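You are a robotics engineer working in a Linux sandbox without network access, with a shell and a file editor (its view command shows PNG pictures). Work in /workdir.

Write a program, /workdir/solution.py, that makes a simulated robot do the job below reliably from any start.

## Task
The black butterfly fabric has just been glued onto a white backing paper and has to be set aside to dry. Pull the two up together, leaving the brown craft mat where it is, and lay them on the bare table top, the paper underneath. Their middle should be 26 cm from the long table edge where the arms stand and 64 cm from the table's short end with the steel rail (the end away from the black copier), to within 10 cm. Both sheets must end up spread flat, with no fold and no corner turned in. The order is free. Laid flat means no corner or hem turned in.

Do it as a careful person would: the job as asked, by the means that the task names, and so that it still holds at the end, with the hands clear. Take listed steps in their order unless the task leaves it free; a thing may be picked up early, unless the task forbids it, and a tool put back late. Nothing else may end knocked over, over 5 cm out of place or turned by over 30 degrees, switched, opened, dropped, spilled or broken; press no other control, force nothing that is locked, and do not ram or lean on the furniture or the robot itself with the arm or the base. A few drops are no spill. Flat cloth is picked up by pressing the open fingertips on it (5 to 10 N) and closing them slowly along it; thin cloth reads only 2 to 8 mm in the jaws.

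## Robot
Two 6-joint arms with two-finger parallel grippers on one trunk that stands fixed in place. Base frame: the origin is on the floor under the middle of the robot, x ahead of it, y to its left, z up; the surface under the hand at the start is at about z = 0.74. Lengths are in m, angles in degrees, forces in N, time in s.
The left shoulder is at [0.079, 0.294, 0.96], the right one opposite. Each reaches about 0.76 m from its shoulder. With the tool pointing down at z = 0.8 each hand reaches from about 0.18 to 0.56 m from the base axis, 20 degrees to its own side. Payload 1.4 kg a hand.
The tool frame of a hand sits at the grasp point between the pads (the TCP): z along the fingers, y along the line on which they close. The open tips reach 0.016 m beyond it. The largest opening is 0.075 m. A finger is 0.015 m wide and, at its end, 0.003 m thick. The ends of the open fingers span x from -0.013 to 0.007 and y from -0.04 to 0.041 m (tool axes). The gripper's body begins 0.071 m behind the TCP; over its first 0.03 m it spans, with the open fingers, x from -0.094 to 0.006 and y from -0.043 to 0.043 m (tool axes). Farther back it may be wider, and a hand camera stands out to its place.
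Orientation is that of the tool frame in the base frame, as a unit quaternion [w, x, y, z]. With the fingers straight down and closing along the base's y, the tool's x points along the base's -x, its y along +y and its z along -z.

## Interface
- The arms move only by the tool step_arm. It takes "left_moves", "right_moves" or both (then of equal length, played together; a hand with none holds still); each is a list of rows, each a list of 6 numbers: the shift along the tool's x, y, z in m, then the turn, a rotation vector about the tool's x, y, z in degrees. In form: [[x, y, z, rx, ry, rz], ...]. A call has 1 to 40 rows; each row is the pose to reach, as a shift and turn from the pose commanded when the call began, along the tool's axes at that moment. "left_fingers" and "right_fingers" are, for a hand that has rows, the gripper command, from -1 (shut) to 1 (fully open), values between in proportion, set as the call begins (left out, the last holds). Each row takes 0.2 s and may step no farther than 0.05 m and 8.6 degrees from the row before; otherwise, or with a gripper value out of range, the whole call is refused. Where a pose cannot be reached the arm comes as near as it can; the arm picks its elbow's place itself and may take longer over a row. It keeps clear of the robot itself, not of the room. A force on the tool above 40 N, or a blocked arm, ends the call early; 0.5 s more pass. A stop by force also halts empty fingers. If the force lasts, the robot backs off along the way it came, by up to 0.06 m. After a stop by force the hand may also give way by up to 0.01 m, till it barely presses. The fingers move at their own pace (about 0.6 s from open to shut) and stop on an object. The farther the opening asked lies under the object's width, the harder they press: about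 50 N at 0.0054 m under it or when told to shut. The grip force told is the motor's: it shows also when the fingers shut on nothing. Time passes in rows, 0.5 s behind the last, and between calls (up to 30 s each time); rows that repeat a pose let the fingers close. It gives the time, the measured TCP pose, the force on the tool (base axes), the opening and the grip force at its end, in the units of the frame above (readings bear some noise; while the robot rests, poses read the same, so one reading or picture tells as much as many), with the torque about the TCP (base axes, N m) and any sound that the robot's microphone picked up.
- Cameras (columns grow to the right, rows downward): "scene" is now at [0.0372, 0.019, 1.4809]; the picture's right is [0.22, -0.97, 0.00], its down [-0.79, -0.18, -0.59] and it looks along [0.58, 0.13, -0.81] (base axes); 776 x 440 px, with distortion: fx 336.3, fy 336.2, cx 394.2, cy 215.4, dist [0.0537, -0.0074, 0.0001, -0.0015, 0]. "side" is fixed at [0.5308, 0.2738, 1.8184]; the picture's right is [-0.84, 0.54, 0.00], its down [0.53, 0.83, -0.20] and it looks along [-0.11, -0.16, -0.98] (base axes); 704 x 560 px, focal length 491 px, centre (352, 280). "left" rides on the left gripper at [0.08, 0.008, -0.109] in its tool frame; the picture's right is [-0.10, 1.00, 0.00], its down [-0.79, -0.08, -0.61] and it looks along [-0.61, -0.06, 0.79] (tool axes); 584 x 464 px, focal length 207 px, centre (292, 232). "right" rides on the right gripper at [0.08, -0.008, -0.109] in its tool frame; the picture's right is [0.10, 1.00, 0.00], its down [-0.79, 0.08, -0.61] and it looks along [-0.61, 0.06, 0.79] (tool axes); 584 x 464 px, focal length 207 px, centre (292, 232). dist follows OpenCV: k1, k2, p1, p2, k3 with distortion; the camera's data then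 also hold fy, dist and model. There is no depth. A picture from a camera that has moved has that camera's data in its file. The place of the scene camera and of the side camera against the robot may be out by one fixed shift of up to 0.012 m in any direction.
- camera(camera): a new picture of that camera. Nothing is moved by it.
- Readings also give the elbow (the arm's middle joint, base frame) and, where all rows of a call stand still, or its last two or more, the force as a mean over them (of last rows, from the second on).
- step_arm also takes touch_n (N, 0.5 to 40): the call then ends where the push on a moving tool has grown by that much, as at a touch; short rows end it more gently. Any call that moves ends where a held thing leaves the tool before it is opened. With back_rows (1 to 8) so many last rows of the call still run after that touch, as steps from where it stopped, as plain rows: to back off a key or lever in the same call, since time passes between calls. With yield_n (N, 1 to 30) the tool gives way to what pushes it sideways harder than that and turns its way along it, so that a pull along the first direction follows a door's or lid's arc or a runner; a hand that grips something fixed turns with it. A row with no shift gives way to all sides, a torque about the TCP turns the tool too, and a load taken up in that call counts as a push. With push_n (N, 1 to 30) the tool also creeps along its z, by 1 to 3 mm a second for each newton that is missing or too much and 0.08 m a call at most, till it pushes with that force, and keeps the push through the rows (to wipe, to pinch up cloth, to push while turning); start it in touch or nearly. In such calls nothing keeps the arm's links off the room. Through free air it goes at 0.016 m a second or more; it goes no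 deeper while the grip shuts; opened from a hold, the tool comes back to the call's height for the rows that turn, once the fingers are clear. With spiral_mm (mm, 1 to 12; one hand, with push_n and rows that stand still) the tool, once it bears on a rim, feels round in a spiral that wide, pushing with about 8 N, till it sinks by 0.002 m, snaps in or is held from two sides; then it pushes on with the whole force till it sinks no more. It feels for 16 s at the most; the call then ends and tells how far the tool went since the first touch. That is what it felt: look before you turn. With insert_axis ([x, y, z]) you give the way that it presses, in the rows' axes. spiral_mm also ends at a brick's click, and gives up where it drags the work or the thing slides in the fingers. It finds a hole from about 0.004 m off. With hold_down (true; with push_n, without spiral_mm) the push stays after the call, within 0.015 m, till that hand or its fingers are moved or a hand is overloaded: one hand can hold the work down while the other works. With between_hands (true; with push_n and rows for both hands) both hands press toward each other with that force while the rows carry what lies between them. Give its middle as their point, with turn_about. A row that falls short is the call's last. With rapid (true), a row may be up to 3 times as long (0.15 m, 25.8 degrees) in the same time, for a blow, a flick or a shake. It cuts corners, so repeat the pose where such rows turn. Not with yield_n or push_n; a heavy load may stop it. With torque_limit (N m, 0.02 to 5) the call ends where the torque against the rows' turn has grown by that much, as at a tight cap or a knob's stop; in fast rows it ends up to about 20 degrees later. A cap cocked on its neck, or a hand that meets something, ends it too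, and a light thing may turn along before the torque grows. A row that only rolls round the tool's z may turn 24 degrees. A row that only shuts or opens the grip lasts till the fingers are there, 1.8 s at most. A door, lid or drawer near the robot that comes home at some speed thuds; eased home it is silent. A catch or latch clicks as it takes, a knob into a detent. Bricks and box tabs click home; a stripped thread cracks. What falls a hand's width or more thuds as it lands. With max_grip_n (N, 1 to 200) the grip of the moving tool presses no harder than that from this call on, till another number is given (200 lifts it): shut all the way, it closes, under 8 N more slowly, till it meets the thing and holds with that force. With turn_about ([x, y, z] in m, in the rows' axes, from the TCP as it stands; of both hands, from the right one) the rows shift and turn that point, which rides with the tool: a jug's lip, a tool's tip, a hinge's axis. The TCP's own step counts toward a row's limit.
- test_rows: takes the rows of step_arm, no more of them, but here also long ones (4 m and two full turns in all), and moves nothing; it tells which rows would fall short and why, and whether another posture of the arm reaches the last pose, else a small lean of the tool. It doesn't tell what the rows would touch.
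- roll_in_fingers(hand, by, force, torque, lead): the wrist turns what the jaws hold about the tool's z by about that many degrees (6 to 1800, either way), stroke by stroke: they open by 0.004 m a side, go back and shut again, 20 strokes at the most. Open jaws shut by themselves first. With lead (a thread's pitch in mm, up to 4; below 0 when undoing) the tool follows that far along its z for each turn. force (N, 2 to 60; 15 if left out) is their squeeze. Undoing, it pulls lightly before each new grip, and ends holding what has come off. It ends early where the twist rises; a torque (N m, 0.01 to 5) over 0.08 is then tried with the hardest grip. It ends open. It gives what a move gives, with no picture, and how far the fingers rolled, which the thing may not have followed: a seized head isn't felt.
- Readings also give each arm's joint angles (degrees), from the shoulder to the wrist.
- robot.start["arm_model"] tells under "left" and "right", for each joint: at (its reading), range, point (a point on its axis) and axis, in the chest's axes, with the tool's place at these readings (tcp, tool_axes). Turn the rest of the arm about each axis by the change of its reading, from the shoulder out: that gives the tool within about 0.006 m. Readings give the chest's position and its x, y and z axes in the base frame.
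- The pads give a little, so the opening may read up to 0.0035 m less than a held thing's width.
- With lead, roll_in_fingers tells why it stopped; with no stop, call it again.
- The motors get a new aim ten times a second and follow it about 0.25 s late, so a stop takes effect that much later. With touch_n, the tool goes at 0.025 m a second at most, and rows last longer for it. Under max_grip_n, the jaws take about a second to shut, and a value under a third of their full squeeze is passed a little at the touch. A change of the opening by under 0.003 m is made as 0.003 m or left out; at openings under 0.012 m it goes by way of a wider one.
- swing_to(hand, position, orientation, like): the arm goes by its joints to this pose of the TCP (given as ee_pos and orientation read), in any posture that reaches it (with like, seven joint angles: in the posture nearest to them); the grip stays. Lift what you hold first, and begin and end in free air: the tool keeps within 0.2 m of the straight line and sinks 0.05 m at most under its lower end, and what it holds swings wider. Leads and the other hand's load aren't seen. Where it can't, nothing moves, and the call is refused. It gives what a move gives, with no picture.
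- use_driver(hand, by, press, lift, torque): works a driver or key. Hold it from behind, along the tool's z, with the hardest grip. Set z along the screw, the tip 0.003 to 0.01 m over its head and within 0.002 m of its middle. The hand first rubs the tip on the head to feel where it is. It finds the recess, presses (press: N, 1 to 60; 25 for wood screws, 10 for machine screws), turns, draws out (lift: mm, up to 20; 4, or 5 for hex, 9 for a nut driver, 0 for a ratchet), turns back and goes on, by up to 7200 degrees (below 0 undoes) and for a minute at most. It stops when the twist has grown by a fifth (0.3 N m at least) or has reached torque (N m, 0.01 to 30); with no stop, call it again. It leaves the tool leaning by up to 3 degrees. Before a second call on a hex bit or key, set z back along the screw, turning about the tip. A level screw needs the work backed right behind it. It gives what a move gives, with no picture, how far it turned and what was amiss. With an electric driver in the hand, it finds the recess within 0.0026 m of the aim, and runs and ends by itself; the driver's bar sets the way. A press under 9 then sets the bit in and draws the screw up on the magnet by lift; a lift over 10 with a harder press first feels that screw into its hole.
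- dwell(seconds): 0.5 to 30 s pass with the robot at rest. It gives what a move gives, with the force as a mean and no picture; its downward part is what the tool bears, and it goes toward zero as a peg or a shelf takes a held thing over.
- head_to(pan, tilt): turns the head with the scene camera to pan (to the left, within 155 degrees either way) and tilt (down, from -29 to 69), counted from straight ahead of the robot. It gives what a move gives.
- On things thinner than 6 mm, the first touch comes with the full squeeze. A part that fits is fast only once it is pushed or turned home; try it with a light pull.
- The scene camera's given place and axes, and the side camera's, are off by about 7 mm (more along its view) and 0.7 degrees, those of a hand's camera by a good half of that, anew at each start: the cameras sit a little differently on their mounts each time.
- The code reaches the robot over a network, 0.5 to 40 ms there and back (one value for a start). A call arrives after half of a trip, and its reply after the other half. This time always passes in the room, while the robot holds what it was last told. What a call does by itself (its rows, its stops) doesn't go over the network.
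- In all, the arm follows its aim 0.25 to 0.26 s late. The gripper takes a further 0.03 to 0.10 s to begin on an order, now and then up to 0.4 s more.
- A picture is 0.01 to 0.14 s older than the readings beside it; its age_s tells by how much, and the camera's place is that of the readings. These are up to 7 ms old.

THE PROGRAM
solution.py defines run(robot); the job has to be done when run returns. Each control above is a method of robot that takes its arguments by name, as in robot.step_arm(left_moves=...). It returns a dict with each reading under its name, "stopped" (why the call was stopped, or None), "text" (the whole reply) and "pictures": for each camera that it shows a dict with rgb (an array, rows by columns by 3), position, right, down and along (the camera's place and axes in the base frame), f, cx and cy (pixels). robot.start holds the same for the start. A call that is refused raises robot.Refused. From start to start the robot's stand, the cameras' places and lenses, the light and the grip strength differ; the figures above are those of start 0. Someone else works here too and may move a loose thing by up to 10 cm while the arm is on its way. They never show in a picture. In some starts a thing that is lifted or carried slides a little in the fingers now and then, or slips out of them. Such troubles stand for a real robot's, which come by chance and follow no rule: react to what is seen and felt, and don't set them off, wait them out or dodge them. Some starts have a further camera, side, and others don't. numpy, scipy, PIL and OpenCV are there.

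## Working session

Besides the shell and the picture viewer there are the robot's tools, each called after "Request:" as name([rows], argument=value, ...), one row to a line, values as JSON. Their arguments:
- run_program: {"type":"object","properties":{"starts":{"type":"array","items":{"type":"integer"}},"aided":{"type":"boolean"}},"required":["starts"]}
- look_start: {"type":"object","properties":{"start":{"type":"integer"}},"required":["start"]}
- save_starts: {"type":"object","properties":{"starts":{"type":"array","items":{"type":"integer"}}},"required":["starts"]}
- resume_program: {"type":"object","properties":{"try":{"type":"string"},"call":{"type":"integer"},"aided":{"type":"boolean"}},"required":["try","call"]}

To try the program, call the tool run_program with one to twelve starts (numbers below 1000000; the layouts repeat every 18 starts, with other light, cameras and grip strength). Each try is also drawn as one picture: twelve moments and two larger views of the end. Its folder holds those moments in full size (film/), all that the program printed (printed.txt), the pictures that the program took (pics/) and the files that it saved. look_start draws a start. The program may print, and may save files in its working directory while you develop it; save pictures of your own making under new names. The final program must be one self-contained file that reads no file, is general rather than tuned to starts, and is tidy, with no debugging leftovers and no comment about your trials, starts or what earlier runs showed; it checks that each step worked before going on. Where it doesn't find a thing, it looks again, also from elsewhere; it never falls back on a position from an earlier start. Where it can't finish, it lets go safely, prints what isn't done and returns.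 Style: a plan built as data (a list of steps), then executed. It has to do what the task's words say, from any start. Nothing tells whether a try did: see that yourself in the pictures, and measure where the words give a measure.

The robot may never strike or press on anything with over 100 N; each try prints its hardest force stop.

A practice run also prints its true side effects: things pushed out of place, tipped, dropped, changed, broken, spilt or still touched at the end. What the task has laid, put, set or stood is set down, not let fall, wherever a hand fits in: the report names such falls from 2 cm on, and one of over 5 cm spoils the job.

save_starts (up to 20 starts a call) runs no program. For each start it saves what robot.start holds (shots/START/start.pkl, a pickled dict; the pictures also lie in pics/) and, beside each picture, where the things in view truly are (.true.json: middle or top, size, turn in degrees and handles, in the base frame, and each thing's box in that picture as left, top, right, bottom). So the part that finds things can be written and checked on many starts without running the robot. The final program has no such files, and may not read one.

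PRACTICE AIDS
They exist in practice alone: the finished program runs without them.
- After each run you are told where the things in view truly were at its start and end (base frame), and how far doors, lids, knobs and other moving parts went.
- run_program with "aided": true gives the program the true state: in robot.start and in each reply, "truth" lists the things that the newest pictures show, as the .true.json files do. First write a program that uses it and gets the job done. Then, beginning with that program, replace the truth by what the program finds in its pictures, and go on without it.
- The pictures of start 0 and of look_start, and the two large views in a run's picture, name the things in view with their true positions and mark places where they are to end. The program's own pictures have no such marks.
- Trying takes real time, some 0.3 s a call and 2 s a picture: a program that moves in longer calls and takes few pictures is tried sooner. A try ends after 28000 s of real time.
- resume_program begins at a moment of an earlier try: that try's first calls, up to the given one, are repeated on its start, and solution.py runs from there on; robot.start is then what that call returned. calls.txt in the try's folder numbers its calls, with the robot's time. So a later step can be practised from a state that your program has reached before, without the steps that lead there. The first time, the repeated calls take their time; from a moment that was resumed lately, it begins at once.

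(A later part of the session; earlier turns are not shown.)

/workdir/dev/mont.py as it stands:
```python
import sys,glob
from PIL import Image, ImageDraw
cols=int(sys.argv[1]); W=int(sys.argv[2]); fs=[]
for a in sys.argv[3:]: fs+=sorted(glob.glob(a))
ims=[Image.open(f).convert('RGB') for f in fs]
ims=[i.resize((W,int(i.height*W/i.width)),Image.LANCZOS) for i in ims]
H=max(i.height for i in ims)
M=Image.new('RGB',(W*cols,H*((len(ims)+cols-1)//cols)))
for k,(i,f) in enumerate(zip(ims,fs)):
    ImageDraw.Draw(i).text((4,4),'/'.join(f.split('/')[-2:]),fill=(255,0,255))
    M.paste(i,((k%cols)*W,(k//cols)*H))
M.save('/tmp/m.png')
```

```bash
cd /workdir; cat > dev/pr.sh <<'EOF'
#!/bin/bash
grep -v -E "^(chest|head|left_elbow|right_elbow|.*joint angles)" $1/printed.txt | sed -E 's/\[?"(left|right) joints allow[^"]*"[],]?//g; s/backing paper/pap/; s/butterfly fabric/fab/' | cut -c1-${2:-220}
EOF
for s in 3 6; do echo "=== $s"; dev/pr.sh runs/011_start$s | grep -v -E "right p|craft mat" | awk '/^##/{printf "%s",$0; next} {print}' | sed -E 's/ +/ /g; s/stop=None//'; done
```

```text
=== 3
variant 0
## above t=3.7  left p=[0.4116, -0.0714, 0.8037] z=[0.238, -0.248, -0.939] y=[0.725, 0.688, 0.002] F=[0.5, 0.1, 0.8] M=[0.12, -0.01, 0.08] w=0.0 g=37.1
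## above t=4.6  left p=[0.4116, -0.0775, 0.7722] z=[0.241, -0.26, -0.935] y=[0.734, 0.679, 0.0] F=[0.5, -0.6, 1.2] M=[0.03, 0.02, -0.02] w=0.0 g=36.8
## pushR t=6.9  left p=[0.4115, -0.0775, 0.772] z=[0.241, -0.26, -0.935] y=[0.734, 0.679, 0.0] F=[0.1, 0.4, 1.5] M=[0.02, -0.02, 0.04] w=0.0 g=36.9
## pushL t=8.9  left p=[0.412, -0.0794, 0.76] z=[0.244, -0.266, -0.933] y=[0.736, 0.677, -0.0] F=[-1.1, 1.8, 4.3] M=[0.07, 0.04, 0.01] w=0.0 g=36.6
## slide t=12.0  left p=[0.4696, 0.0819, 0.7558] z=[0.33, -0.351, -0.876] y=[0.748, 0.663, 0.016] F=[0.1, -3.1, 7.8] M=[-0.02, -0.06, 0.07] w=0.0 g=37.4
## up t=13.4  left p=[0.4415, 0.1057, 0.7875] z=[0.211, -0.25, -0.945] y=[0.737, 0.676, -0.014] F=[0.0, -0.7, -2.5] M=[-0.07, -0.05, 0.02] w=0.0 g=36.7
 T slid pap [0.448, -0.038, 0.74] [[0.593, 0.146, 0.74], [0.28, 0.125, 0.74], [0.302, -0.222, 0.74], [0.616, -0.201, 0.74]] top 0.74 open 1.0
 T slid fab [0.448, -0.035, 0.741] [[0.593, 0.146, 0.741], [0.28, 0.125, 0.741], [0.302, -0.216, 0.741], [0.615, -0.196, 0.741]] top 0.741 open 1.0
## above t=15.4  left p=[0.4419, 0.1166, 0.7995] z=[0.02, -0.008, -1.0] y=[0.997, 0.075, 0.019] F=[-8.3, 4.9, 0.2] M=[-0.06, -0.04, 0.06] w=0.0746 g=0.1
## above t=16.4  left p=[0.4398, 0.1147, 0.7672] z=[0.008, 0.0, -1.0] y=[0.998, 0.066, 0.008] F=[-4.2, 2.6, 1.9] M=[-0.05, 0.02, 0.0] w=0.0746 g=0.0
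## push t=18.5  left p=[0.4413, 0.1135, 0.7571] z=[0.011, 0.0, -1.0] y=[0.998, 0.065, 0.011] F=[-2.8, 0.7, 9.2] M=[-0.06, 0.36, 0.07] w=0.0746 g=0.1
## level t=20.5  left p=[0.4418, 0.1141, 0.7563] z=[-0.002, 0.007, -1.0] y=[0.998, 0.065, -0.001] F=[-3.2, 1.8, 11.0] M=[-0.06, 0.36, 0.03] w=0.0749 g=0.3
 T level pap [0.448, -0.038, 0.74] [[0.593, 0.146, 0.74], [0.28, 0.125, 0.74], [0.302, -0.222, 0.74], [0.616, -0.201, 0.74]] top 0.74 open 1.0
 T level fab [0.448, -0.035, 0.741] [[0.593, 0.146, 0.741], [0.28, 0.125, 0.741], [0.302, -0.216, 0.741], [0.615, -0.196, 0.741]] top 0.742 open 1.0
## close0.063 t=21.8  left p=[0.44, 0.1143, 0.7561] z=[-0.01, 0.01, -1.0] y=[0.998, 0.064, -0.01] F=[-4.5, 2.8, 11.8] M=[-0.12, 0.26, 0.01] w=0.0629 g=1.1
 T half pap [0.45, -0.038, 0.74] [[0.597, 0.144, 0.74], [0.284, 0.128, 0.74], [0.302, -0.22, 0.74], [0.616, -0.203, 0.74]] top 0.742 open 1.0
 T half fab [0.45, -0.035, 0.741] [[0.597, 0.144, 0.741], [0.284, 0.128, 0.741], [0.302, -0.214, 0.741], [0.615, -0.198, 0.741]] top 0.743 open 1.0
## close0.047 t=23.7  left p=[0.4421, 0.1149, 0.7562] z=[-0.009, 0.014, -1.0] y=[0.998, 0.067, -0.008] F=[-3.4, 2.1, 12.1] M=[-0.11, 0.24, -0.01] w=0.047 g=0.4
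 T half pap [0.449, -0.035, 0.744] [[0.59, 0.147, 0.74], [0.295, 0.134, 0.74], [0.298, -0.213, 0.74], [0.612, -0.2, 0.74]] top 0.763 open 1.0
 T half fab [0.449, -0.032, 0.744] [[0.59, 0.147, 0.741], [0.295, 0.134, 0.741], [0.298, -0.208, 0.741], [0.612, -0.195, 0.741]] top 0.763 open 0.99
## close0.026 t=25.3  left p=[0.4423, 0.1144, 0.7561] z=[-0.006, 0.014, -1.0] y=[0.998, 0.062, -0.005] F=[-0.9, 0.5, 12.9] M=[-0.18, 0.1, -0.05] w=0.0247 g=1.9
 T half pap [0.45, -0.03, 0.746] [[0.577, 0.155, 0.74], [0.308, 0.14, 0.74], [0.301, -0.208, 0.74], [0.614, -0.191, 0.74]] top 0.776 open 0.95
 T half fab [0.45, -0.028, 0.746] [[0.577, 0.154, 0.741], [0.308, 0.14, 0.741], [0.3, -0.202, 0.741], [0.614, -0.186, 0.741]] top 0.776 open 0.96
## close t=27.0  left p=[0.4441, 0.1147, 0.756] z=[0.002, 0.017, -1.0] y=[0.998, 0.065, 0.003] F=[-2.4, 1.8, 11.3] M=[-0.05, 0.06, -0.04] w=0.0019 g=52.7
 T closed pap [0.451, -0.029, 0.747] [[0.573, 0.155, 0.755], [0.318, 0.138, 0.77], [0.3, -0.205, 0.74], [0.614, -0.189, 0.74]] top 0.776 open 0.93
 T closed fab [0.45, -0.027, 0.747] [[0.573, 0.154, 0.755], [0.318, 0.138, 0.771], [0.3, -0.199, 0.741], [0.613, -0.183, 0.741]] top 0.777 open 0.93
## lift t=29.3  left p=[0.4372, 0.1579, 0.8371] z=[-0.037, 0.021, -0.999] y=[0.997, 0.064, -0.036] F=[-5.9, 0.8, -1.2] M=[0.07, -0.1, 0.04] w=0.0019 g=53.0
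 T lift pap [0.449, 0.02, 0.786] [[0.548, 0.194, 0.753], [0.334, 0.177, 0.74], [0.306, -0.153, 0.742], [0.617, -0.116, 0.74]] top 0.849 open 0.82
 T lift fab [0.448, 0.022, 0.788] [[0.548, 0.194, 0.753], [0.334, 0.177, 0.741], [0.305, -0.148, 0.744], [0.617, -0.11, 0.741]] top 0.85 open 0.82
## lower t=31.8  left p=[0.4521, 0.2295, 0.7768] z=[0.031, 0.001, -1.0] y=[0.998, 0.061, 0.031] F=[-0.3, 0.4, 1.6] M=[0.02, 0.06, 0.04] w=0.0019 g=53.3
## push t=33.9  left p=[0.4545, 0.229, 0.7556] z=[0.037, -0.002, -0.999] y=[0.998, 0.059, 0.037] F=[-3.5, -0.2, 7.5] M=[-0.08, 0.08, 0.02] w=0.0019 g=53.1
 T lower pap [0.465, 0.085, 0.748] [[0.581, 0.269, 0.761], [0.329, 0.248, 0.774], [0.321, -0.095, 0.74], [0.634, -0.072, 0.74]] top 0.78 open 0.93
 T lower fab [0.465, 0.087, 0.749] [[0.581, 0.269, 0.761], [0.329, 0.248, 0.774], [0.32, -0.089, 0.741], [0.633, -0.066, 0.741]] top 0.781 open 0.92
## open0.02 t=35.4  left p=[0.4596, 0.2293, 0.7562] z=[0.058, -0.003, -0.998] y=[0.997, 0.058, 0.058] F=[-2.4, -0.4, 9.4] M=[-0.06, 0.13, 0.0] w=0.0199 g=0.3
 T open pap [0.469, 0.081, 0.746] [[0.599, 0.264, 0.754], [0.319, 0.249, 0.745], [0.322, -0.099, 0.74], [0.636, -0.08, 0.74]] top 0.773 open 0.96
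 T open fab [0.469, 0.084, 0.747] [[0.599, 0.264, 0.755], [0.319, 0.249, 0.745], [0.322, -0.093, 0.741], [0.635, -0.074, 0.741]] top 0.773 open 0.96
## open0.04 t=37.0  left p=[0.4654, 0.2292, 0.7567] z=[0.076, -0.001, -0.997] y=[0.996, 0.052, 0.076] F=[-2.2, 0.3, 12.1] M=[-0.1, 0.19, -0.02] w=0.0401 g=0.0
 T open pap [0.47, 0.08, 0.745] [[0.607, 0.262, 0.75], [0.315, 0.247, 0.74], [0.323, -0.101, 0.74], [0.636, -0.083, 0.74]] top 0.767 open 0.99
 T open fab [0.47, 0.082, 0.746] [[0.607, 0.262, 0.751], [0.315, 0.246, 0.741], [0.322, -0.095, 0.741], [0.636, -0.077, 0.741]] top 0.767 open 0.98
## open0.06 t=38.5  left p=[0.4723, 0.2292, 0.7582] z=[0.103, 0.004, -0.995] y=[0.993, 0.054, 0.103] F=[-2.8, 0.0, 12.2] M=[-0.13, 0.29, -0.01] w=0.0598 g=0.1
 T open pap [0.469, 0.081, 0.744] [[0.604, 0.265, 0.75], [0.313, 0.247, 0.74], [0.323, -0.101, 0.74], [0.637, -0.08, 0.74]] top 0.767 open 0.99
 T open fab [0.469, 0.084, 0.745] [[0.603, 0.265, 0.751], [0.313, 0.246, 0.741], [0.323, -0.095, 0.741], [0.636, -0.075, 0.741]] top 0.767 open 0.99
## open0.075 t=40.0  left p=[0.4766, 0.2297, 0.7595] z=[0.114, 0.01, -0.993] y=[0.992, 0.055, 0.115] F=[-2.2, 0.8, 12.3] M=[-0.1, 0.36, -0.01] w=0.0746 g=0.0
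 T open pap [0.468, 0.081, 0.744] [[0.602, 0.265, 0.755], [0.31, 0.246, 0.74], [0.323, -0.102, 0.74], [0.637, -0.08, 0.74]] top 0.766 open 0.99
 T open fab [0.468, 0.084, 0.745] [[0.602, 0.264, 0.755], [0.31, 0.245, 0.741], [0.323, -0.096, 0.741], [0.636, -0.074, 0.741]] top 0.766 open 0.99
## up t=41.2  left p=[0.4549, 0.2339, 0.8037] z=[0.001, 0.013, -1.0] y=[0.998, 0.058, 0.002] F=[-0.1, -0.4, -2.5] M=[0.03, -0.05, -0.02] w=0.0749 g=0.1
 T spread pap [0.46, 0.084, 0.744] [[0.583, 0.276, 0.753], [0.292, 0.238, 0.742], [0.327, -0.108, 0.74], [0.638, -0.066, 0.74]] top 0.766 open 0.99
 T spread fab [0.46, 0.086, 0.745] [[0.583, 0.275, 0.753], [0.292, 0.238, 0.742], [0.326, -0.102, 0.741], [0.638, -0.06, 0.741]] top 0.766 open 0.99
## over t=42.9  left p=[0.4831, 0.2273, 0.7867] z=[0.136, -0.007, -0.991] y=[0.989, 0.057, 0.135] F=[0.2, 0.2, 1.6] M=[-0.04, 0.03, 0.01] w=0.0 g=41.1
## push t=45.7  left p=[0.49, 0.2282, 0.7552] z=[0.145, 0.0, -0.989] y=[0.988, 0.06, 0.145] F=[-4.6, 0.8, 7.9] M=[-0.03, 0.09, -0.02] w=0.0 g=40.9
 T pressed pap [0.463, 0.085, 0.744] [[0.589, 0.276, 0.747], [0.297, 0.243, 0.742], [0.326, -0.104, 0.74], [0.638, -0.068, 0.74]] top 0.766 open 0.99
 T pressed fab [0.463, 0.088, 0.745] [[0.589, 0.276, 0.748], [0.297, 0.243, 0.742], [0.326, -0.098, 0.741], [0.638, -0.062, 0.741]] top 0.767 open 0.99
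## up t=47.0  left p=[0.4854, 0.23, 0.8323] z=[0.114, 0.005, -0.993] y=[0.992, 0.059, 0.114] F=[4.4, -1.4, -1.4] M=[0.04, -0.07, 0.02] w=0.0 g=40.5
 T end pap [0.461, 0.086, 0.744] [[0.585, 0.277, 0.752], [0.294, 0.242, 0.741], [0.327, -0.105, 0.74], [0.639, -0.065, 0.74]] top 0.767 open 0.99
 T end fab [0.461, 0.089, 0.745] [[0.585, 0.277, 0.753], [0.294, 0.241, 0.742], [0.327, -0.099, 0.741], [0.638, -0.059, 0.741]] top 0.767 open 0.99
=== 6
variant 1
## above t=3.9  left p=[0.4104, -0.0731, 0.8027] z=[0.237, -0.247, -0.94] y=[0.724, 0.69, 0.001] F=[-8.3, 8.6, 0.7] M=[0.0, -0.03, 0.05] w=0.0 g=41.1
## above t=4.8  left p=[0.4126, -0.079, 0.7724] z=[0.244, -0.258, -0.935] y=[0.73, 0.684, 0.002] F=[0.3, 0.1, 1.1] M=[0.03, 0.01, 0.04] w=0.0 g=41.5
## pushR t=7.1  left p=[0.4125, -0.079, 0.7722] z=[0.244, -0.258, -0.935] y=[0.73, 0.684, 0.002] F=[0.5, 0.4, 2.3] M=[0.03, 0.04, 0.02] w=0.0 g=41.4
## pushL t=9.0  left p=[0.413, -0.0804, 0.7608] z=[0.245, -0.261, -0.934] y=[0.731, 0.682, 0.001] F=[-0.5, 1.2, 4.2] M=[0.08, 0.06, 0.03] w=0.0 g=41.4
## slide t=12.2  left p=[0.4742, 0.0787, 0.7574] z=[0.337, -0.36, -0.87] y=[0.751, 0.66, 0.019] F=[-0.4, -2.9, 8.4] M=[-0.06, -0.04, 0.1] w=0.0 g=41.5
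## up t=13.5  left p=[0.4437, 0.103, 0.7874] z=[0.213, -0.255, -0.943] y=[0.739, 0.673, -0.015] F=[-0.2, -1.5, -2.3] M=[-0.09, 0.0, 0.01] w=0.0 g=41.4
 T slid pap [0.45, -0.039, 0.74] [[0.595, 0.145, 0.74], [0.281, 0.123, 0.74], [0.306, -0.224, 0.74], [0.619, -0.201, 0.74]] top 0.74 open 1.0
 T slid fab [0.45, -0.036, 0.741] [[0.595, 0.145, 0.741], [0.281, 0.123, 0.741], [0.306, -0.218, 0.741], [0.619, -0.196, 0.741]] top 0.741 open 1.0
## above t=15.5  left p=[0.4454, 0.1152, 0.799] z=[0.024, -0.003, -1.0] y=[0.996, 0.082, 0.024] F=[-2.8, 1.8, 0.1] M=[-0.09, -0.01, 0.05] w=0.0751 g=0.1
## above t=16.4  left p=[0.4421, 0.1158, 0.7676] z=[0.004, 0.004, -1.0] y=[0.998, 0.068, 0.004] F=[2.3, -0.7, 1.8] M=[0.06, 0.03, 0.01] w=0.0751 g=0.0
## push t=18.5  left p=[0.4422, 0.1156, 0.7566] z=[0.006, 0.003, -1.0] y=[0.998, 0.066, 0.006] F=[-2.7, 1.9, 8.5] M=[-0.1, 0.33, 0.02] w=0.0751 g=0.0
## level t=20.4  left p=[0.4426, 0.1159, 0.7562] z=[-0.004, 0.007, -1.0] y=[0.998, 0.065, -0.004] F=[-5.0, 2.9, 11.3] M=[-0.13, 0.2, 0.0] w=0.0751 g=0.0
 T level pap [0.45, -0.039, 0.74] [[0.595, 0.145, 0.74], [0.281, 0.123, 0.74], [0.306, -0.224, 0.74], [0.619, -0.201, 0.74]] top 0.74 open 1.0
 T level fab [0.45, -0.036, 0.741] [[0.595, 0.145, 0.741], [0.281, 0.123, 0.741], [0.305, -0.218, 0.741], [0.619, -0.196, 0.741]] top 0.741 open 1.0
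## up t=21.5  left p=[0.4329, 0.1214, 0.7624] z=[-0.045, 0.028, -0.999] y=[0.997, 0.064, -0.043] F=[1.4, -1.1, -3.7] M=[0.03, -0.07, 0.03] w=0.0751 g=0.1
## down t=22.6  left p=[0.4359, 0.1191, 0.7684] z=[-0.036, 0.017, -0.999] y=[0.997, 0.065, -0.035] F=[-0.6, -0.2, -1.7] M=[0.03, -0.01, 0.03] w=0.0422 g=0.0
## push t=24.8  left p=[0.4426, 0.1155, 0.7569] z=[-0.009, 0.003, -1.0] y=[0.998, 0.065, -0.008] F=[-3.7, 1.2, 6.4] M=[-0.06, -0.09, -0.04] w=0.0418 g=0.0
## level t=26.3  left p=[0.4424, 0.115, 0.7562] z=[-0.007, 0.004, -1.0] y=[0.998, 0.065, -0.007] F=[-2.9, 1.3, 9.9] M=[-0.08, -0.05, -0.01] w=0.0418 g=0.0
## close0.032 t=27.6  left p=[0.4435, 0.1149, 0.7558] z=[-0.002, 0.007, -1.0] y=[0.998, 0.062, -0.001] F=[-4.4, 2.4, 11.6] M=[-0.14, 0.11, 0.0] w=0.0326 g=3.3
 T half pap [0.449, -0.038, 0.74] [[0.591, 0.148, 0.74], [0.279, 0.123, 0.74], [0.307, -0.224, 0.74], [0.62, -0.198, 0.74]] top 0.743 open 1.0
 T half fab [0.449, -0.035, 0.741] [[0.591, 0.148, 0.741], [0.285, 0.122, 0.741], [0.306, -0.218, 0.741], [0.619, -0.193, 0.741]] top 0.746 open 1.0
## close0.018 t=28.8 stop=stopped in row 2 (left hand): the held thing left the tool; the commanded pose is now the measured one left p=[0.4421, 0.1155, 0.7586] z=[-0.008, 0.018, -1.0] y=[0.998, 0.059, -0.007] F=[-2.3, 1.8, 1.6] M=[-0.02, 0.06, 0.0] w=0.0181 g=2.1
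 T half pap [0.448, -0.027, 0.74] [[0.588, 0.161, 0.74], [0.275, 0.132, 0.74], [0.308, -0.215, 0.74], [0.62, -0.186, 0.74]] top 0.742 open 1.0
 T half fab [0.449, -0.026, 0.741] [[0.581, 0.156, 0.741], [0.293, 0.129, 0.741], [0.307, -0.209, 0.741], [0.62, -0.18, 0.741]] top 0.753 open 0.98
## close t=30.7  left p=[0.4441, 0.1143, 0.7582] z=[-0.002, 0.01, -1.0] y=[0.998, 0.061, -0.001] F=[-2.4, 0.8, 0.7] M=[0.01, -0.02, 0.0] w=0.007 g=40.0
 T closed pap [0.447, -0.02, 0.74] [[0.585, 0.169, 0.74], [0.273, 0.137, 0.74], [0.309, -0.209, 0.74], [0.621, -0.177, 0.74]] top 0.742 open 1.0
 T closed fab [0.449, -0.02, 0.741] [[0.574, 0.162, 0.741], [0.302, 0.135, 0.741], [0.308, -0.203, 0.741], [0.621, -0.171, 0.741]] top 0.756 open 0.96
## lift t=32.8  left p=[0.4406, 0.1542, 0.8686] z=[-0.019, 0.021, -1.0] y=[0.998, 0.061, -0.018] F=[0.4, -0.5, -2.8] M=[-0.03, -0.07, 0.07] w=0.007 g=40.1
 T lift pap [0.445, 0.05, 0.782] [[0.575, 0.222, 0.85], [0.268, 0.178, 0.835], [0.318, -0.134, 0.74], [0.626, -0.078, 0.74]] top 0.861 open 0.9
 T lift fab [0.447, 0.049, 0.783] [[0.562, 0.213, 0.85], [0.3, 0.175, 0.839], [0.317, -0.129, 0.741], [0.625, -0.073, 0.741]] top 0.864 open 0.83
## lower t=35.3  left p=[0.4508, 0.2319, 0.7779] z=[0.028, 0.001, -1.0] y=[0.998, 0.059, 0.028] F=[-1.1, 0.0, 1.5] M=[0.02, 0.03, 0.02] w=0.007 g=40.3
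## push t=37.5  left p=[0.4519, 0.2321, 0.7563] z=[0.03, 0.002, -1.0] y=[0.998, 0.058, 0.03] F=[-3.5, 0.5, 7.2] M=[-0.13, 0.04, 0.01] w=0.007 g=40.0
 T lower pap [0.454, 0.101, 0.74] [[0.591, 0.291, 0.74], [0.279, 0.258, 0.74], [0.316, -0.088, 0.74], [0.628, -0.055, 0.74]] top 0.742 open 1.0
 T lower fab [0.456, 0.101, 0.741] [[0.579, 0.283, 0.741], [0.312, 0.255, 0.741], [0.316, -0.083, 0.741], [0.628, -0.049, 0.741]] top 0.755 open 0.95
## open0.02 t=39.0  left p=[0.4565, 0.2324, 0.7564] z=[0.048, 0.007, -0.999] y=[0.997, 0.059, 0.048] F=[-4.0, 0.2, 8.7] M=[-0.06, 0.11, -0.02] w=0.02 g=0.2
 T open pap [0.453, 0.102, 0.74] [[0.59, 0.292, 0.74], [0.278, 0.257, 0.74], [0.316, -0.089, 0.74], [0.628, -0.054, 0.74]] top 0.742 open 1.0
 T open fab [0.455, 0.101, 0.741] [[0.58, 0.286, 0.741], [0.31, 0.254, 0.741], [0.316, -0.083, 0.741], [0.628, -0.048, 0.741]] top 0.757 open 0.95
## open0.04 t=40.7  left p=[0.4626, 0.2319, 0.7567] z=[0.066, 0.003, -0.998] y=[0.996, 0.058, 0.066] F=[-4.6, 0.8, 11.2] M=[-0.1, 0.21, -0.02] w=0.04 g=0.0
 T open pap [0.451, 0.101, 0.74] [[0.586, 0.293, 0.74], [0.274, 0.255, 0.74], [0.316, -0.091, 0.74], [0.628, -0.053, 0.74]] top 0.742 open 1.0
 T open fab [0.454, 0.101, 0.741] [[0.577, 0.287, 0.741], [0.306, 0.252, 0.741], [0.316, -0.085, 0.741], [0.627, -0.047, 0.741]] top 0.758 open 0.96
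## open0.06 t=42.1  left p=[0.4693, 0.2321, 0.7582] z=[0.093, 0.011, -0.996] y=[0.994, 0.056, 0.093] F=[-3.5, 0.1, 11.7] M=[-0.09, 0.27, 0.06] w=0.0599 g=0.0
 T open pap [0.449, 0.101, 0.74] [[0.583, 0.293, 0.74], [0.272, 0.254, 0.74], [0.316, -0.091, 0.74], [0.627, -0.052, 0.74]] top 0.742 open 1.0
 T open fab [0.452, 0.101, 0.741] [[0.575, 0.288, 0.741], [0.304, 0.252, 0.741], [0.315, -0.086, 0.741], [0.626, -0.046, 0.741]] top 0.758 open 0.96
## up t=43.2  left p=[0.4518, 0.2369, 0.8044] z=[0.001, 0.018, -1.0] y=[0.998, 0.059, 0.002] F=[0.6, -1.3, -3.1] M=[0.05, -0.07, 0.07] w=0.0599 g=0.1
 T spread pap [0.448, 0.102, 0.74] [[0.579, 0.296, 0.74], [0.268, 0.252, 0.74], [0.316, -0.092, 0.74], [0.627, -0.048, 0.74]] top 0.742 open 1.0
 T spread fab [0.449, 0.103, 0.741] [[0.573, 0.291, 0.741], [0.288, 0.248, 0.741], [0.316, -0.087, 0.741], [0.627, -0.043, 0.741]] top 0.756 open 0.98
## over t=45.0  left p=[0.4774, 0.2287, 0.7865] z=[0.118, -0.015, -0.993] y=[0.991, 0.059, 0.117] F=[0.3, 0.0, 2.9] M=[-0.04, 0.04, -0.02] w=0.0 g=41.1
## push t=47.8  left p=[0.4819, 0.2295, 0.756] z=[0.123, -0.006, -0.992] y=[0.991, 0.061, 0.122] F=[-5.3, 2.1, 7.5] M=[-0.06, 0.13, 0.02] w=0.0 g=41.2
 T pressed pap [0.449, 0.103, 0.74] [[0.582, 0.296, 0.74], [0.271, 0.255, 0.74], [0.316, -0.089, 0.74], [0.627, -0.049, 0.74]] top 0.742 open 1.0
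 T pressed fab [0.45, 0.105, 0.741] [[0.579, 0.291, 0.741], [0.29, 0.251, 0.741], [0.315, -0.084, 0.741], [0.627, -0.043, 0.741]] top 0.756 open 0.98
## up t=49.0  left p=[0.4767, 0.2328, 0.8331] z=[0.095, 0.002, -0.996] y=[0.994, 0.062, 0.095] F=[0.2, -0.9, -3.5] M=[0.05, -0.05, 0.06] w=0.0 g=41.6
 T end pap [0.449, 0.103, 0.74] [[0.582, 0.296, 0.74], [0.271, 0.255, 0.74], [0.316, -0.09, 0.74], [0.627, -0.049, 0.74]] top 0.742 open 1.0
 T end fab [0.45, 0.105, 0.741] [[0.579, 0.291, 0.741], [0.289, 0.251, 0.741], [0.315, -0.084, 0.741], [0.627, -0.043, 0.741]] top 0.755 open 0.99
```

```bash
cd /workdir; for s in 9 12; do echo "=== $s"; dev/pr.sh runs/011_start$s | grep -v -E "right p|craft mat| fab " | awk '/^##/{printf "%s",$0; next} {print}' | sed -E 's/ +/ /g; s/stop=None//' | tail -n +7 | head -36; done; python3 dev/mont.py 4 420 'runs/011_start3/x*_left.png'
```

```text
=== 9
## up t=13.4  left p=[0.4458, 0.1053, 0.7843] z=[0.217, -0.251, -0.943] y=[0.741, 0.671, -0.008] F=[2.3, -1.1, -4.1] M=[-0.08, -0.01, 0.04] w=0.0 g=41.7
 T slid pap [0.44, -0.036, 0.74] [[0.601, 0.134, 0.74], [0.287, 0.141, 0.74], [0.279, -0.206, 0.74], [0.593, -0.213, 0.74]] top 0.74 open 1.0
## above t=15.4  left p=[0.4473, 0.1181, 0.8] z=[0.017, -0.009, -1.0] y=[1.0, -0.017, 0.017] F=[-1.3, 0.5, 0.0] M=[-0.06, 0.01, 0.04] w=0.0749 g=0.0
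## above t=16.4  left p=[0.447, 0.1152, 0.7682] z=[0.007, -0.001, -1.0] y=[1.0, -0.023, 0.007] F=[-0.5, 0.0, 0.9] M=[-0.04, 0.05, 0.0] w=0.0749 g=0.1
## push t=18.5  left p=[0.4472, 0.1154, 0.7567] z=[0.007, -0.001, -1.0] y=[1.0, -0.023, 0.007] F=[-1.9, 1.3, 8.5] M=[-0.1, 0.33, 0.01] w=0.0749 g=0.1
## level t=20.4  left p=[0.4476, 0.1162, 0.756] z=[-0.001, 0.004, -1.0] y=[1.0, -0.025, -0.001] F=[-4.2, 1.9, 11.4] M=[-0.06, 0.32, 0.05] w=0.0749 g=0.1
 T level pap [0.44, -0.036, 0.74] [[0.6, 0.134, 0.74], [0.287, 0.141, 0.74], [0.279, -0.206, 0.74], [0.593, -0.213, 0.74]] top 0.74 open 1.0
## up t=21.8  left p=[0.4392, 0.1213, 0.7663] z=[-0.038, 0.025, -0.999] y=[0.999, -0.024, -0.038] F=[-4.0, 2.4, 0.1] M=[0.0, -0.06, -0.03] w=0.0749 g=0.1
## down t=22.9  left p=[0.4421, 0.1178, 0.7688] z=[-0.028, 0.014, -1.0] y=[0.999, -0.025, -0.028] F=[1.1, -1.5, -1.9] M=[0.06, 0.02, -0.05] w=0.0265 g=0.0
## push t=25.0  left p=[0.4465, 0.1154, 0.756] z=[-0.008, 0.003, -1.0] y=[1.0, -0.025, -0.009] F=[-1.0, -0.5, 6.3] M=[-0.06, 0.13, 0.02] w=0.0265 g=0.5
## level t=26.5  left p=[0.447, 0.1158, 0.7554] z=[-0.004, 0.007, -1.0] y=[1.0, -0.025, -0.004] F=[-5.7, 1.9, 10.3] M=[-0.07, 0.13, -0.02] w=0.0255 g=0.1
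## close0.018 t=27.7  left p=[0.448, 0.1155, 0.7552] z=[0.0, 0.008, -1.0] y=[1.0, -0.025, -0.0] F=[-4.3, 2.5, 11.6] M=[-0.12, 0.07, -0.04] w=0.0182 g=0.3
 T half pap [0.442, -0.035, 0.74] [[0.605, 0.133, 0.74], [0.292, 0.145, 0.74], [0.279, -0.203, 0.74], [0.592, -0.215, 0.74]] top 0.74 open 1.0
## close t=34.0  left p=[0.4475, 0.1162, 0.7551] z=[-0.003, 0.014, -1.0] y=[1.0, -0.025, -0.003] F=[-2.6, 1.6, 10.7] M=[-0.15, 0.01, -0.05] w=0.0 g=3.9
 T closed pap [0.447, -0.035, 0.74] [[0.615, 0.129, 0.74], [0.301, 0.149, 0.74], [0.279, -0.198, 0.74], [0.592, -0.218, 0.74]] top 0.74 open 1.0
## lift t=36.2  left p=[0.4426, 0.1589, 0.8397] z=[-0.032, 0.022, -0.999] y=[0.999, -0.024, -0.033] F=[-0.8, 0.1, -3.0] M=[0.02, -0.07, 0.01] w=0.0 g=4.4
 T lift pap [0.445, -0.027, 0.74] [[0.611, 0.138, 0.74], [0.298, 0.154, 0.74], [0.28, -0.193, 0.74], [0.593, -0.209, 0.74]] top 0.74 open 1.0
## lower t=38.7  left p=[0.451, 0.2327, 0.7747] z=[0.017, -0.0, -1.0] y=[1.0, -0.023, 0.017] F=[2.9, -0.8, 1.2] M=[0.0, 0.03, 0.03] w=0.0 g=3.9
## push t=40.9  left p=[0.4527, 0.2324, 0.7538] z=[0.023, -0.0, -1.0] y=[0.999, -0.025, 0.023] F=[-2.4, -0.1, 7.2] M=[-0.06, 0.05, 0.01] w=0.0 g=3.9
 T lower pap [0.445, -0.027, 0.74] [[0.611, 0.138, 0.74], [0.298, 0.154, 0.74], [0.28, -0.193, 0.74], [0.593, -0.209, 0.74]] top 0.74 open 1.0
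## open0.02 t=42.4  left p=[0.4622, 0.2318, 0.7539] z=[0.054, 0.002, -0.999] y=[0.998, -0.031, 0.054] F=[-4.0, 0.4, 10.7] M=[-0.13, 0.09, -0.04] w=0.02 g=0.1
 T open pap [0.445, -0.027, 0.74] [[0.611, 0.138, 0.74], [0.298, 0.154, 0.74], [0.28, -0.193, 0.74], [0.593, -0.209, 0.74]] top 0.74 open 1.0
## open0.045 t=44.0  left p=[0.4735, 0.2321, 0.7553] z=[0.096, 0.007, -0.995] y=[0.995, -0.036, 0.096] F=[-3.0, 0.3, 11.9] M=[-0.08, 0.25, -0.02] w=0.045 g=0.1
 T open pap [0.445, -0.027, 0.74] [[0.611, 0.138, 0.74], [0.298, 0.154, 0.74], [0.28, -0.193, 0.74], [0.593, -0.209, 0.74]] top 0.74 open 1.0
## up t=45.1  left p=[0.4547, 0.2365, 0.8017] z=[-0.006, 0.009, -1.0] y=[1.0, -0.028, -0.006] F=[0.2, 0.3, -1.8] M=[0.06, -0.06, -0.03] w=0.045 g=0.1
 T spread pap [0.445, -0.027, 0.74] [[0.611, 0.138, 0.74], [0.298, 0.154, 0.74], [0.28, -0.193, 0.74], [0.593, -0.209, 0.74]] top 0.74 open 1.0
## over t=47.0  left p=[0.4808, 0.2304, 0.7857] z=[0.121, -0.007, -0.993] y=[0.992, -0.029, 0.122] F=[0.5, 0.4, 1.2] M=[-0.05, 0.01, -0.02] w=0.0 g=36.4
## push t=49.7  left p=[0.4816, 0.2306, 0.7531] z=[0.109, 0.005, -0.994] y=[0.994, -0.031, 0.109] F=[-1.1, 0.0, 8.5] M=[-0.12, 0.02, -0.06] w=0.0 g=36.5
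 T pressed pap [0.445, -0.027, 0.74] [[0.611, 0.138, 0.74], [0.298, 0.154, 0.74], [0.28, -0.193, 0.74], [0.593, -0.209, 0.74]] top 0.74 open 1.0
## up t=51.0  left p=[0.4785, 0.2319, 0.8314] z=[0.102, 0.01, -0.995] y=[0.994, -0.034, 0.101] F=[-3.5, 1.1, -1.2] M=[0.02, -0.05, 0.03] w=0.0 g=36.7
 T end pap [0.445, -0.027, 0.74] [[0.611, 0.138, 0.74], [0.298, 0.154, 0.74], [0.28, -0.193, 0.74], [0.593, -0.209, 0.74]] top 0.74 open 1.0
=== 12
## up t=12.7  left p=[0.4454, 0.1044, 0.7819] z=[0.212, -0.257, -0.943] y=[0.739, 0.673, -0.017] F=[0.0, -0.8, -3.4] M=[-0.12, -0.01, -0.01] w=0.0 g=43.3
 T slid pap [0.441, -0.039, 0.74] [[0.603, 0.131, 0.74], [0.289, 0.14, 0.74], [0.279, -0.208, 0.74], [0.593, -0.217, 0.74]] top 0.74 open 1.0
## above t=15.0  left p=[0.4503, 0.0857, 0.801] z=[0.027, -0.005, -1.0] y=[0.999, -0.02, 0.027] F=[-4.7, 2.4, 0.9] M=[-0.11, 0.06, 0.05] w=0.0749 g=0.1
## above t=15.9  left p=[0.4467, 0.0855, 0.7688] z=[0.006, 0.006, -1.0] y=[0.999, -0.034, 0.006] F=[-2.2, 1.5, 0.6] M=[0.0, -0.01, 0.02] w=0.0749 g=0.0
## push t=18.1  left p=[0.4468, 0.0854, 0.7567] z=[0.007, 0.004, -1.0] y=[0.999, -0.034, 0.007] F=[-2.8, 2.1, 8.5] M=[-0.1, 0.31, 0.0] w=0.0749 g=0.1
## level t=20.0  left p=[0.4474, 0.0861, 0.7559] z=[-0.007, 0.01, -1.0] y=[0.999, -0.034, -0.007] F=[-4.8, 3.7, 11.1] M=[-0.03, 0.33, -0.01] w=0.0749 g=0.1
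 T level pap [0.441, -0.038, 0.74] [[0.603, 0.131, 0.74], [0.289, 0.14, 0.74], [0.279, -0.208, 0.74], [0.593, -0.217, 0.74]] top 0.74 open 1.0
## close0.069 t=21.6  left p=[0.4467, 0.0858, 0.7555] z=[-0.011, 0.014, -1.0] y=[0.999, -0.037, -0.012] F=[-3.3, 3.3, 12.4] M=[-0.13, 0.38, -0.02] w=0.0689 g=0.4
 T hump pap [0.442, -0.039, 0.74] [[0.606, 0.129, 0.74], [0.292, 0.141, 0.74], [0.279, -0.206, 0.74], [0.593, -0.218, 0.74]] top 0.74 open 1.0
## up t=23.0  left p=[0.4411, 0.0903, 0.7708] z=[-0.035, 0.025, -0.999] y=[0.999, -0.036, -0.036] F=[7.1, -6.4, -2.9] M=[0.06, 0.01, 0.04] w=0.0689 g=0.1
 T rest pap [0.442, -0.038, 0.74] [[0.604, 0.131, 0.74], [0.291, 0.141, 0.74], [0.279, -0.206, 0.74], [0.593, -0.217, 0.74]] top 0.74 open 1.0
## down t=24.4  left p=[0.4431, 0.0881, 0.7713] z=[-0.025, 0.017, -1.0] y=[0.999, -0.037, -0.026] F=[-3.9, 1.9, -0.2] M=[0.05, -0.01, 0.01] w=0.0749 g=0.0
## push t=26.5  left p=[0.4466, 0.0851, 0.7562] z=[-0.011, 0.006, -1.0] y=[0.999, -0.037, -0.011] F=[-0.7, -0.4, 6.0] M=[-0.03, 0.22, -0.01] w=0.0749 g=0.0
## level t=28.1  left p=[0.4468, 0.0854, 0.7557] z=[-0.011, 0.006, -1.0] y=[0.999, -0.037, -0.011] F=[-3.9, 1.7, 9.5] M=[-0.04, 0.28, 0.01] w=0.0749 g=0.0
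 T again pap [0.442, -0.038, 0.74] [[0.604, 0.131, 0.74], [0.291, 0.141, 0.74], [0.279, -0.206, 0.74], [0.593, -0.217, 0.74]] top 0.74 open 1.0
## close0.063 t=29.6  left p=[0.4452, 0.086, 0.7553] z=[-0.021, 0.007, -1.0] y=[0.999, -0.037, -0.021] F=[-6.1, 3.4, 11.5] M=[-0.13, 0.31, 0.01] w=0.0629 g=0.4
 T hump pap [0.444, -0.038, 0.74] [[0.609, 0.128, 0.74], [0.295, 0.143, 0.74], [0.279, -0.204, 0.74], [0.593, -0.219, 0.74]] top 0.74 open 1.0
## up t=31.0  left p=[0.4382, 0.0913, 0.7709] z=[-0.049, 0.028, -0.998] y=[0.998, -0.035, -0.05] F=[-1.7, 1.1, -2.8] M=[0.02, -0.03, 0.02] w=0.0629 g=0.1
 T rest pap [0.443, -0.037, 0.74] [[0.608, 0.13, 0.74], [0.294, 0.143, 0.74], [0.279, -0.204, 0.74], [0.593, -0.217, 0.74]] top 0.74 open 1.0
## down t=32.4  left p=[0.441, 0.0898, 0.7713] z=[-0.041, 0.022, -0.999] y=[0.998, -0.036, -0.041] F=[0.5, -1.2, -1.0] M=[0.04, 0.03, 0.01] w=0.0749 g=0.1
## push t=34.5  left p=[0.4465, 0.0862, 0.7561] z=[-0.015, 0.005, -1.0] y=[0.999, -0.034, -0.016] F=[0.6, 0.1, 5.3] M=[-0.06, 0.25, 0.01] w=0.0749 g=0.1
## level t=36.1  left p=[0.4464, 0.0861, 0.7556] z=[-0.015, 0.005, -1.0] y=[0.999, -0.034, -0.016] F=[-2.7, 0.6, 9.5] M=[-0.05, 0.31, 0.02] w=0.0749 g=0.0
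 T again pap [0.443, -0.037, 0.74] [[0.608, 0.13, 0.74], [0.294, 0.143, 0.74], [0.279, -0.204, 0.74], [0.593, -0.217, 0.74]] top 0.74 open 1.0
## close0.055 t=37.6  left p=[0.4436, 0.087, 0.7549] z=[-0.031, 0.015, -0.999] y=[0.999, -0.037, -0.031] F=[-4.8, 2.4, 10.7] M=[-0.18, 0.24, -0.05] w=0.055 g=1.0
 T hump pap [0.448, -0.036, 0.74] [[0.615, 0.127, 0.74], [0.302, 0.147, 0.74], [0.28, -0.2, 0.74], [0.594, -0.22, 0.74]] top 0.74 open 1.0
## up t=39.0  left p=[0.4367, 0.0922, 0.7714] z=[-0.059, 0.032, -0.998] y=[0.998, -0.034, -0.06] F=[0.2, -0.5, -2.6] M=[0.04, -0.03, 0.02] w=0.055 g=0.2
 T rest pap [0.447, -0.036, 0.74] [[0.614, 0.129, 0.74], [0.301, 0.147, 0.74], [0.28, -0.2, 0.74], [0.593, -0.218, 0.74]] top 0.74 open 1.0
## down t=40.5  left p=[0.4413, 0.0891, 0.7737] z=[-0.043, 0.019, -0.999] y=[0.998, -0.036, -0.044] F=[-1.9, 0.0, -0.4] M=[0.04, -0.01, 0.0] w=0.0749 g=0.0
## push t=42.6  left p=[0.446, 0.0863, 0.756] z=[-0.023, 0.006, -1.0] y=[0.999, -0.034, -0.023] F=[-2.3, 0.7, 5.4] M=[-0.07, 0.15, 0.05] w=0.0749 g=0.0
## level t=44.1  left p=[0.4457, 0.0859, 0.7556] z=[-0.023, 0.006, -1.0] y=[0.999, -0.037, -0.023] F=[-1.3, 0.6, 9.6] M=[-0.04, 0.36, -0.04] w=0.0749 g=0.0
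 T again pap [0.447, -0.036, 0.74] [[0.614, 0.129, 0.74], [0.301, 0.147, 0.74], [0.28, -0.2, 0.74], [0.593, -0.219, 0.74]] top 0.74 open 1.0
## up t=45.3  left p=[0.4423, 0.0889, 0.8031] z=[-0.051, 0.021, -0.999] y=[0.998, -0.035, -0.051] F=[-4.8, 1.3, -1.1] M=[0.04, -0.11, 0.05] w=0.0749 g=0.1
 T end pap [0.446, -0.035, 0.74] [[0.613, 0.13, 0.74], [0.299, 0.148, 0.74], [0.28, -0.199, 0.74], [0.593, -0.217, 0.74]] top 0.74 open 1.0
```

View /tmp/m.png

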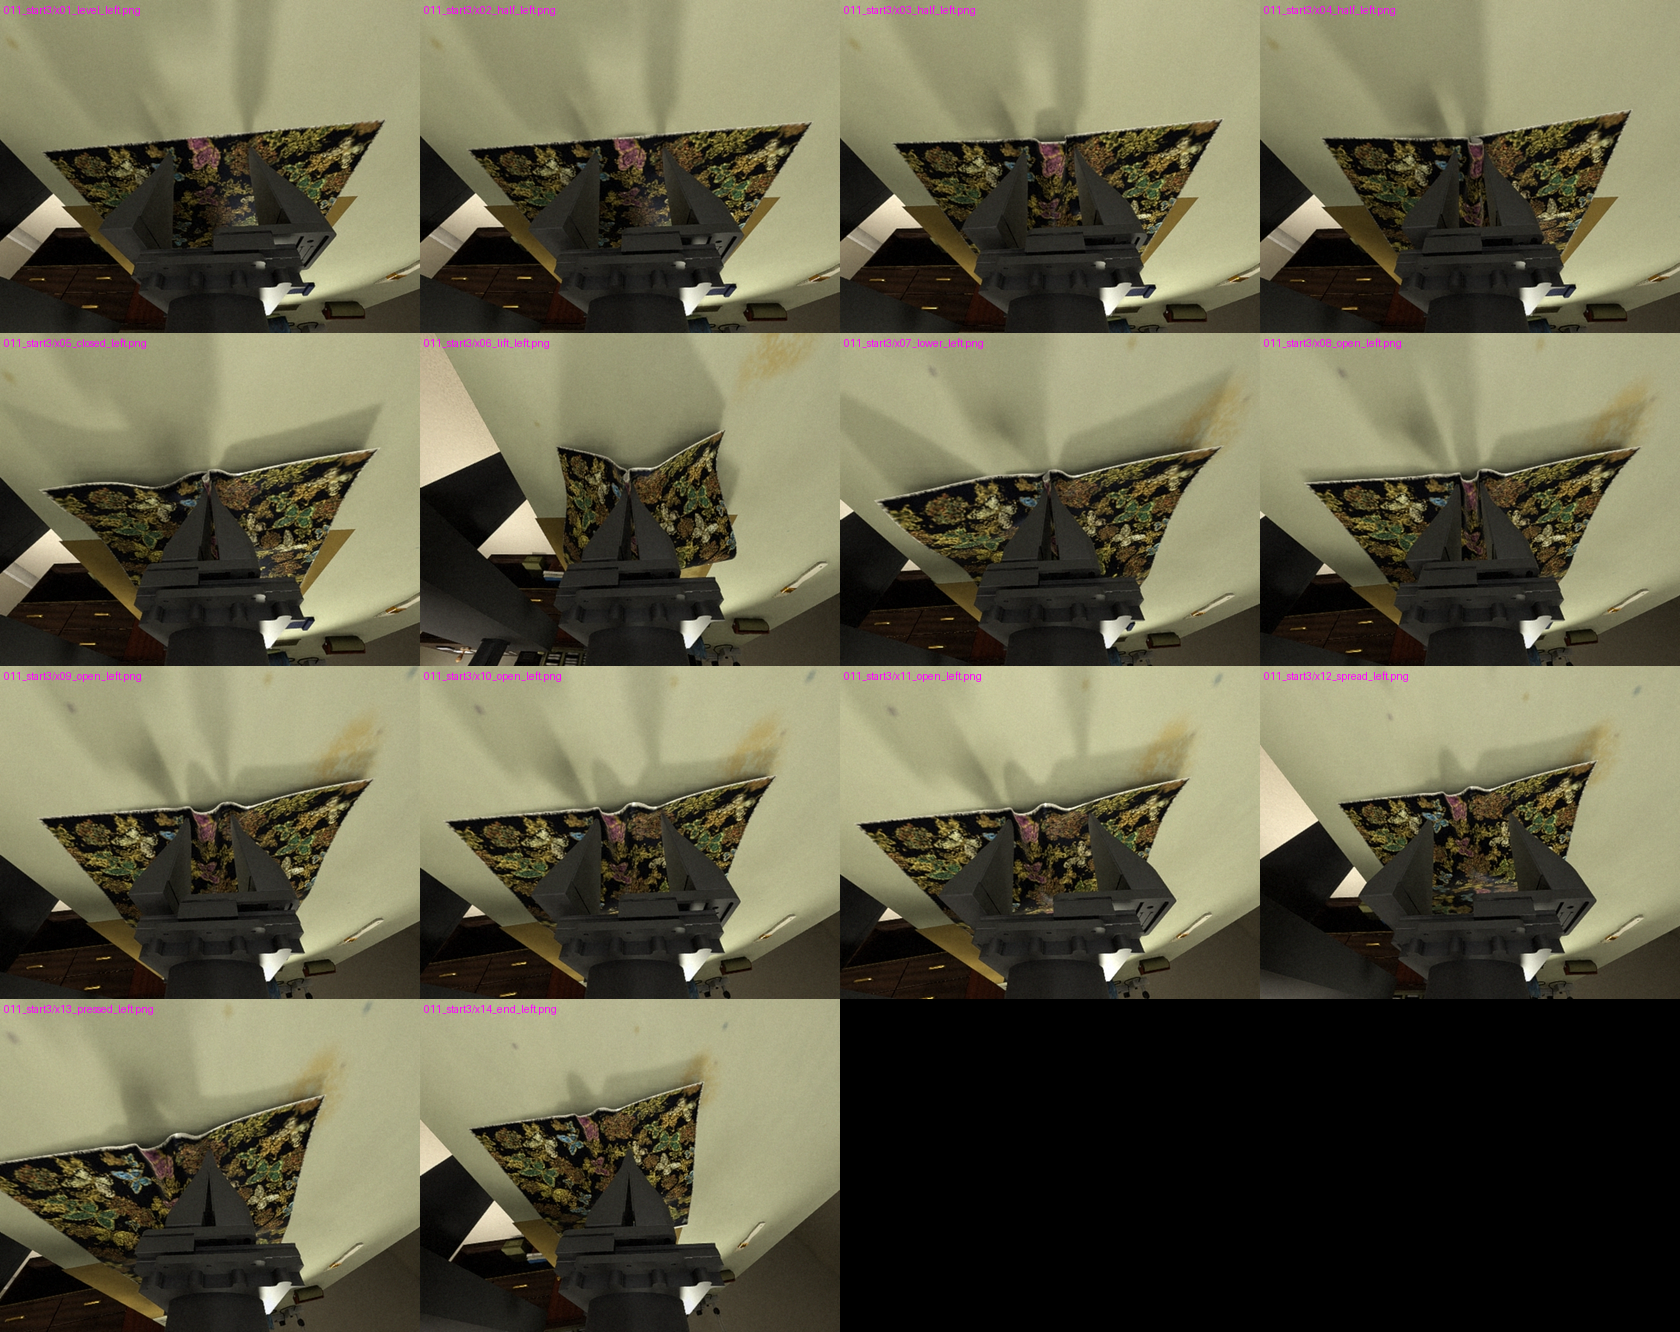

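```bash
cd /workdir; python3 dev/mont.py 3 560 'runs/011_start6/x0[3-6]*_left.png' 'runs/011_start6/x05*_right.png' 'runs/011_start6/x09*_left.png' 'runs/011_start6/x1[0-2]*_left.png'
```

```text
(no output)
```

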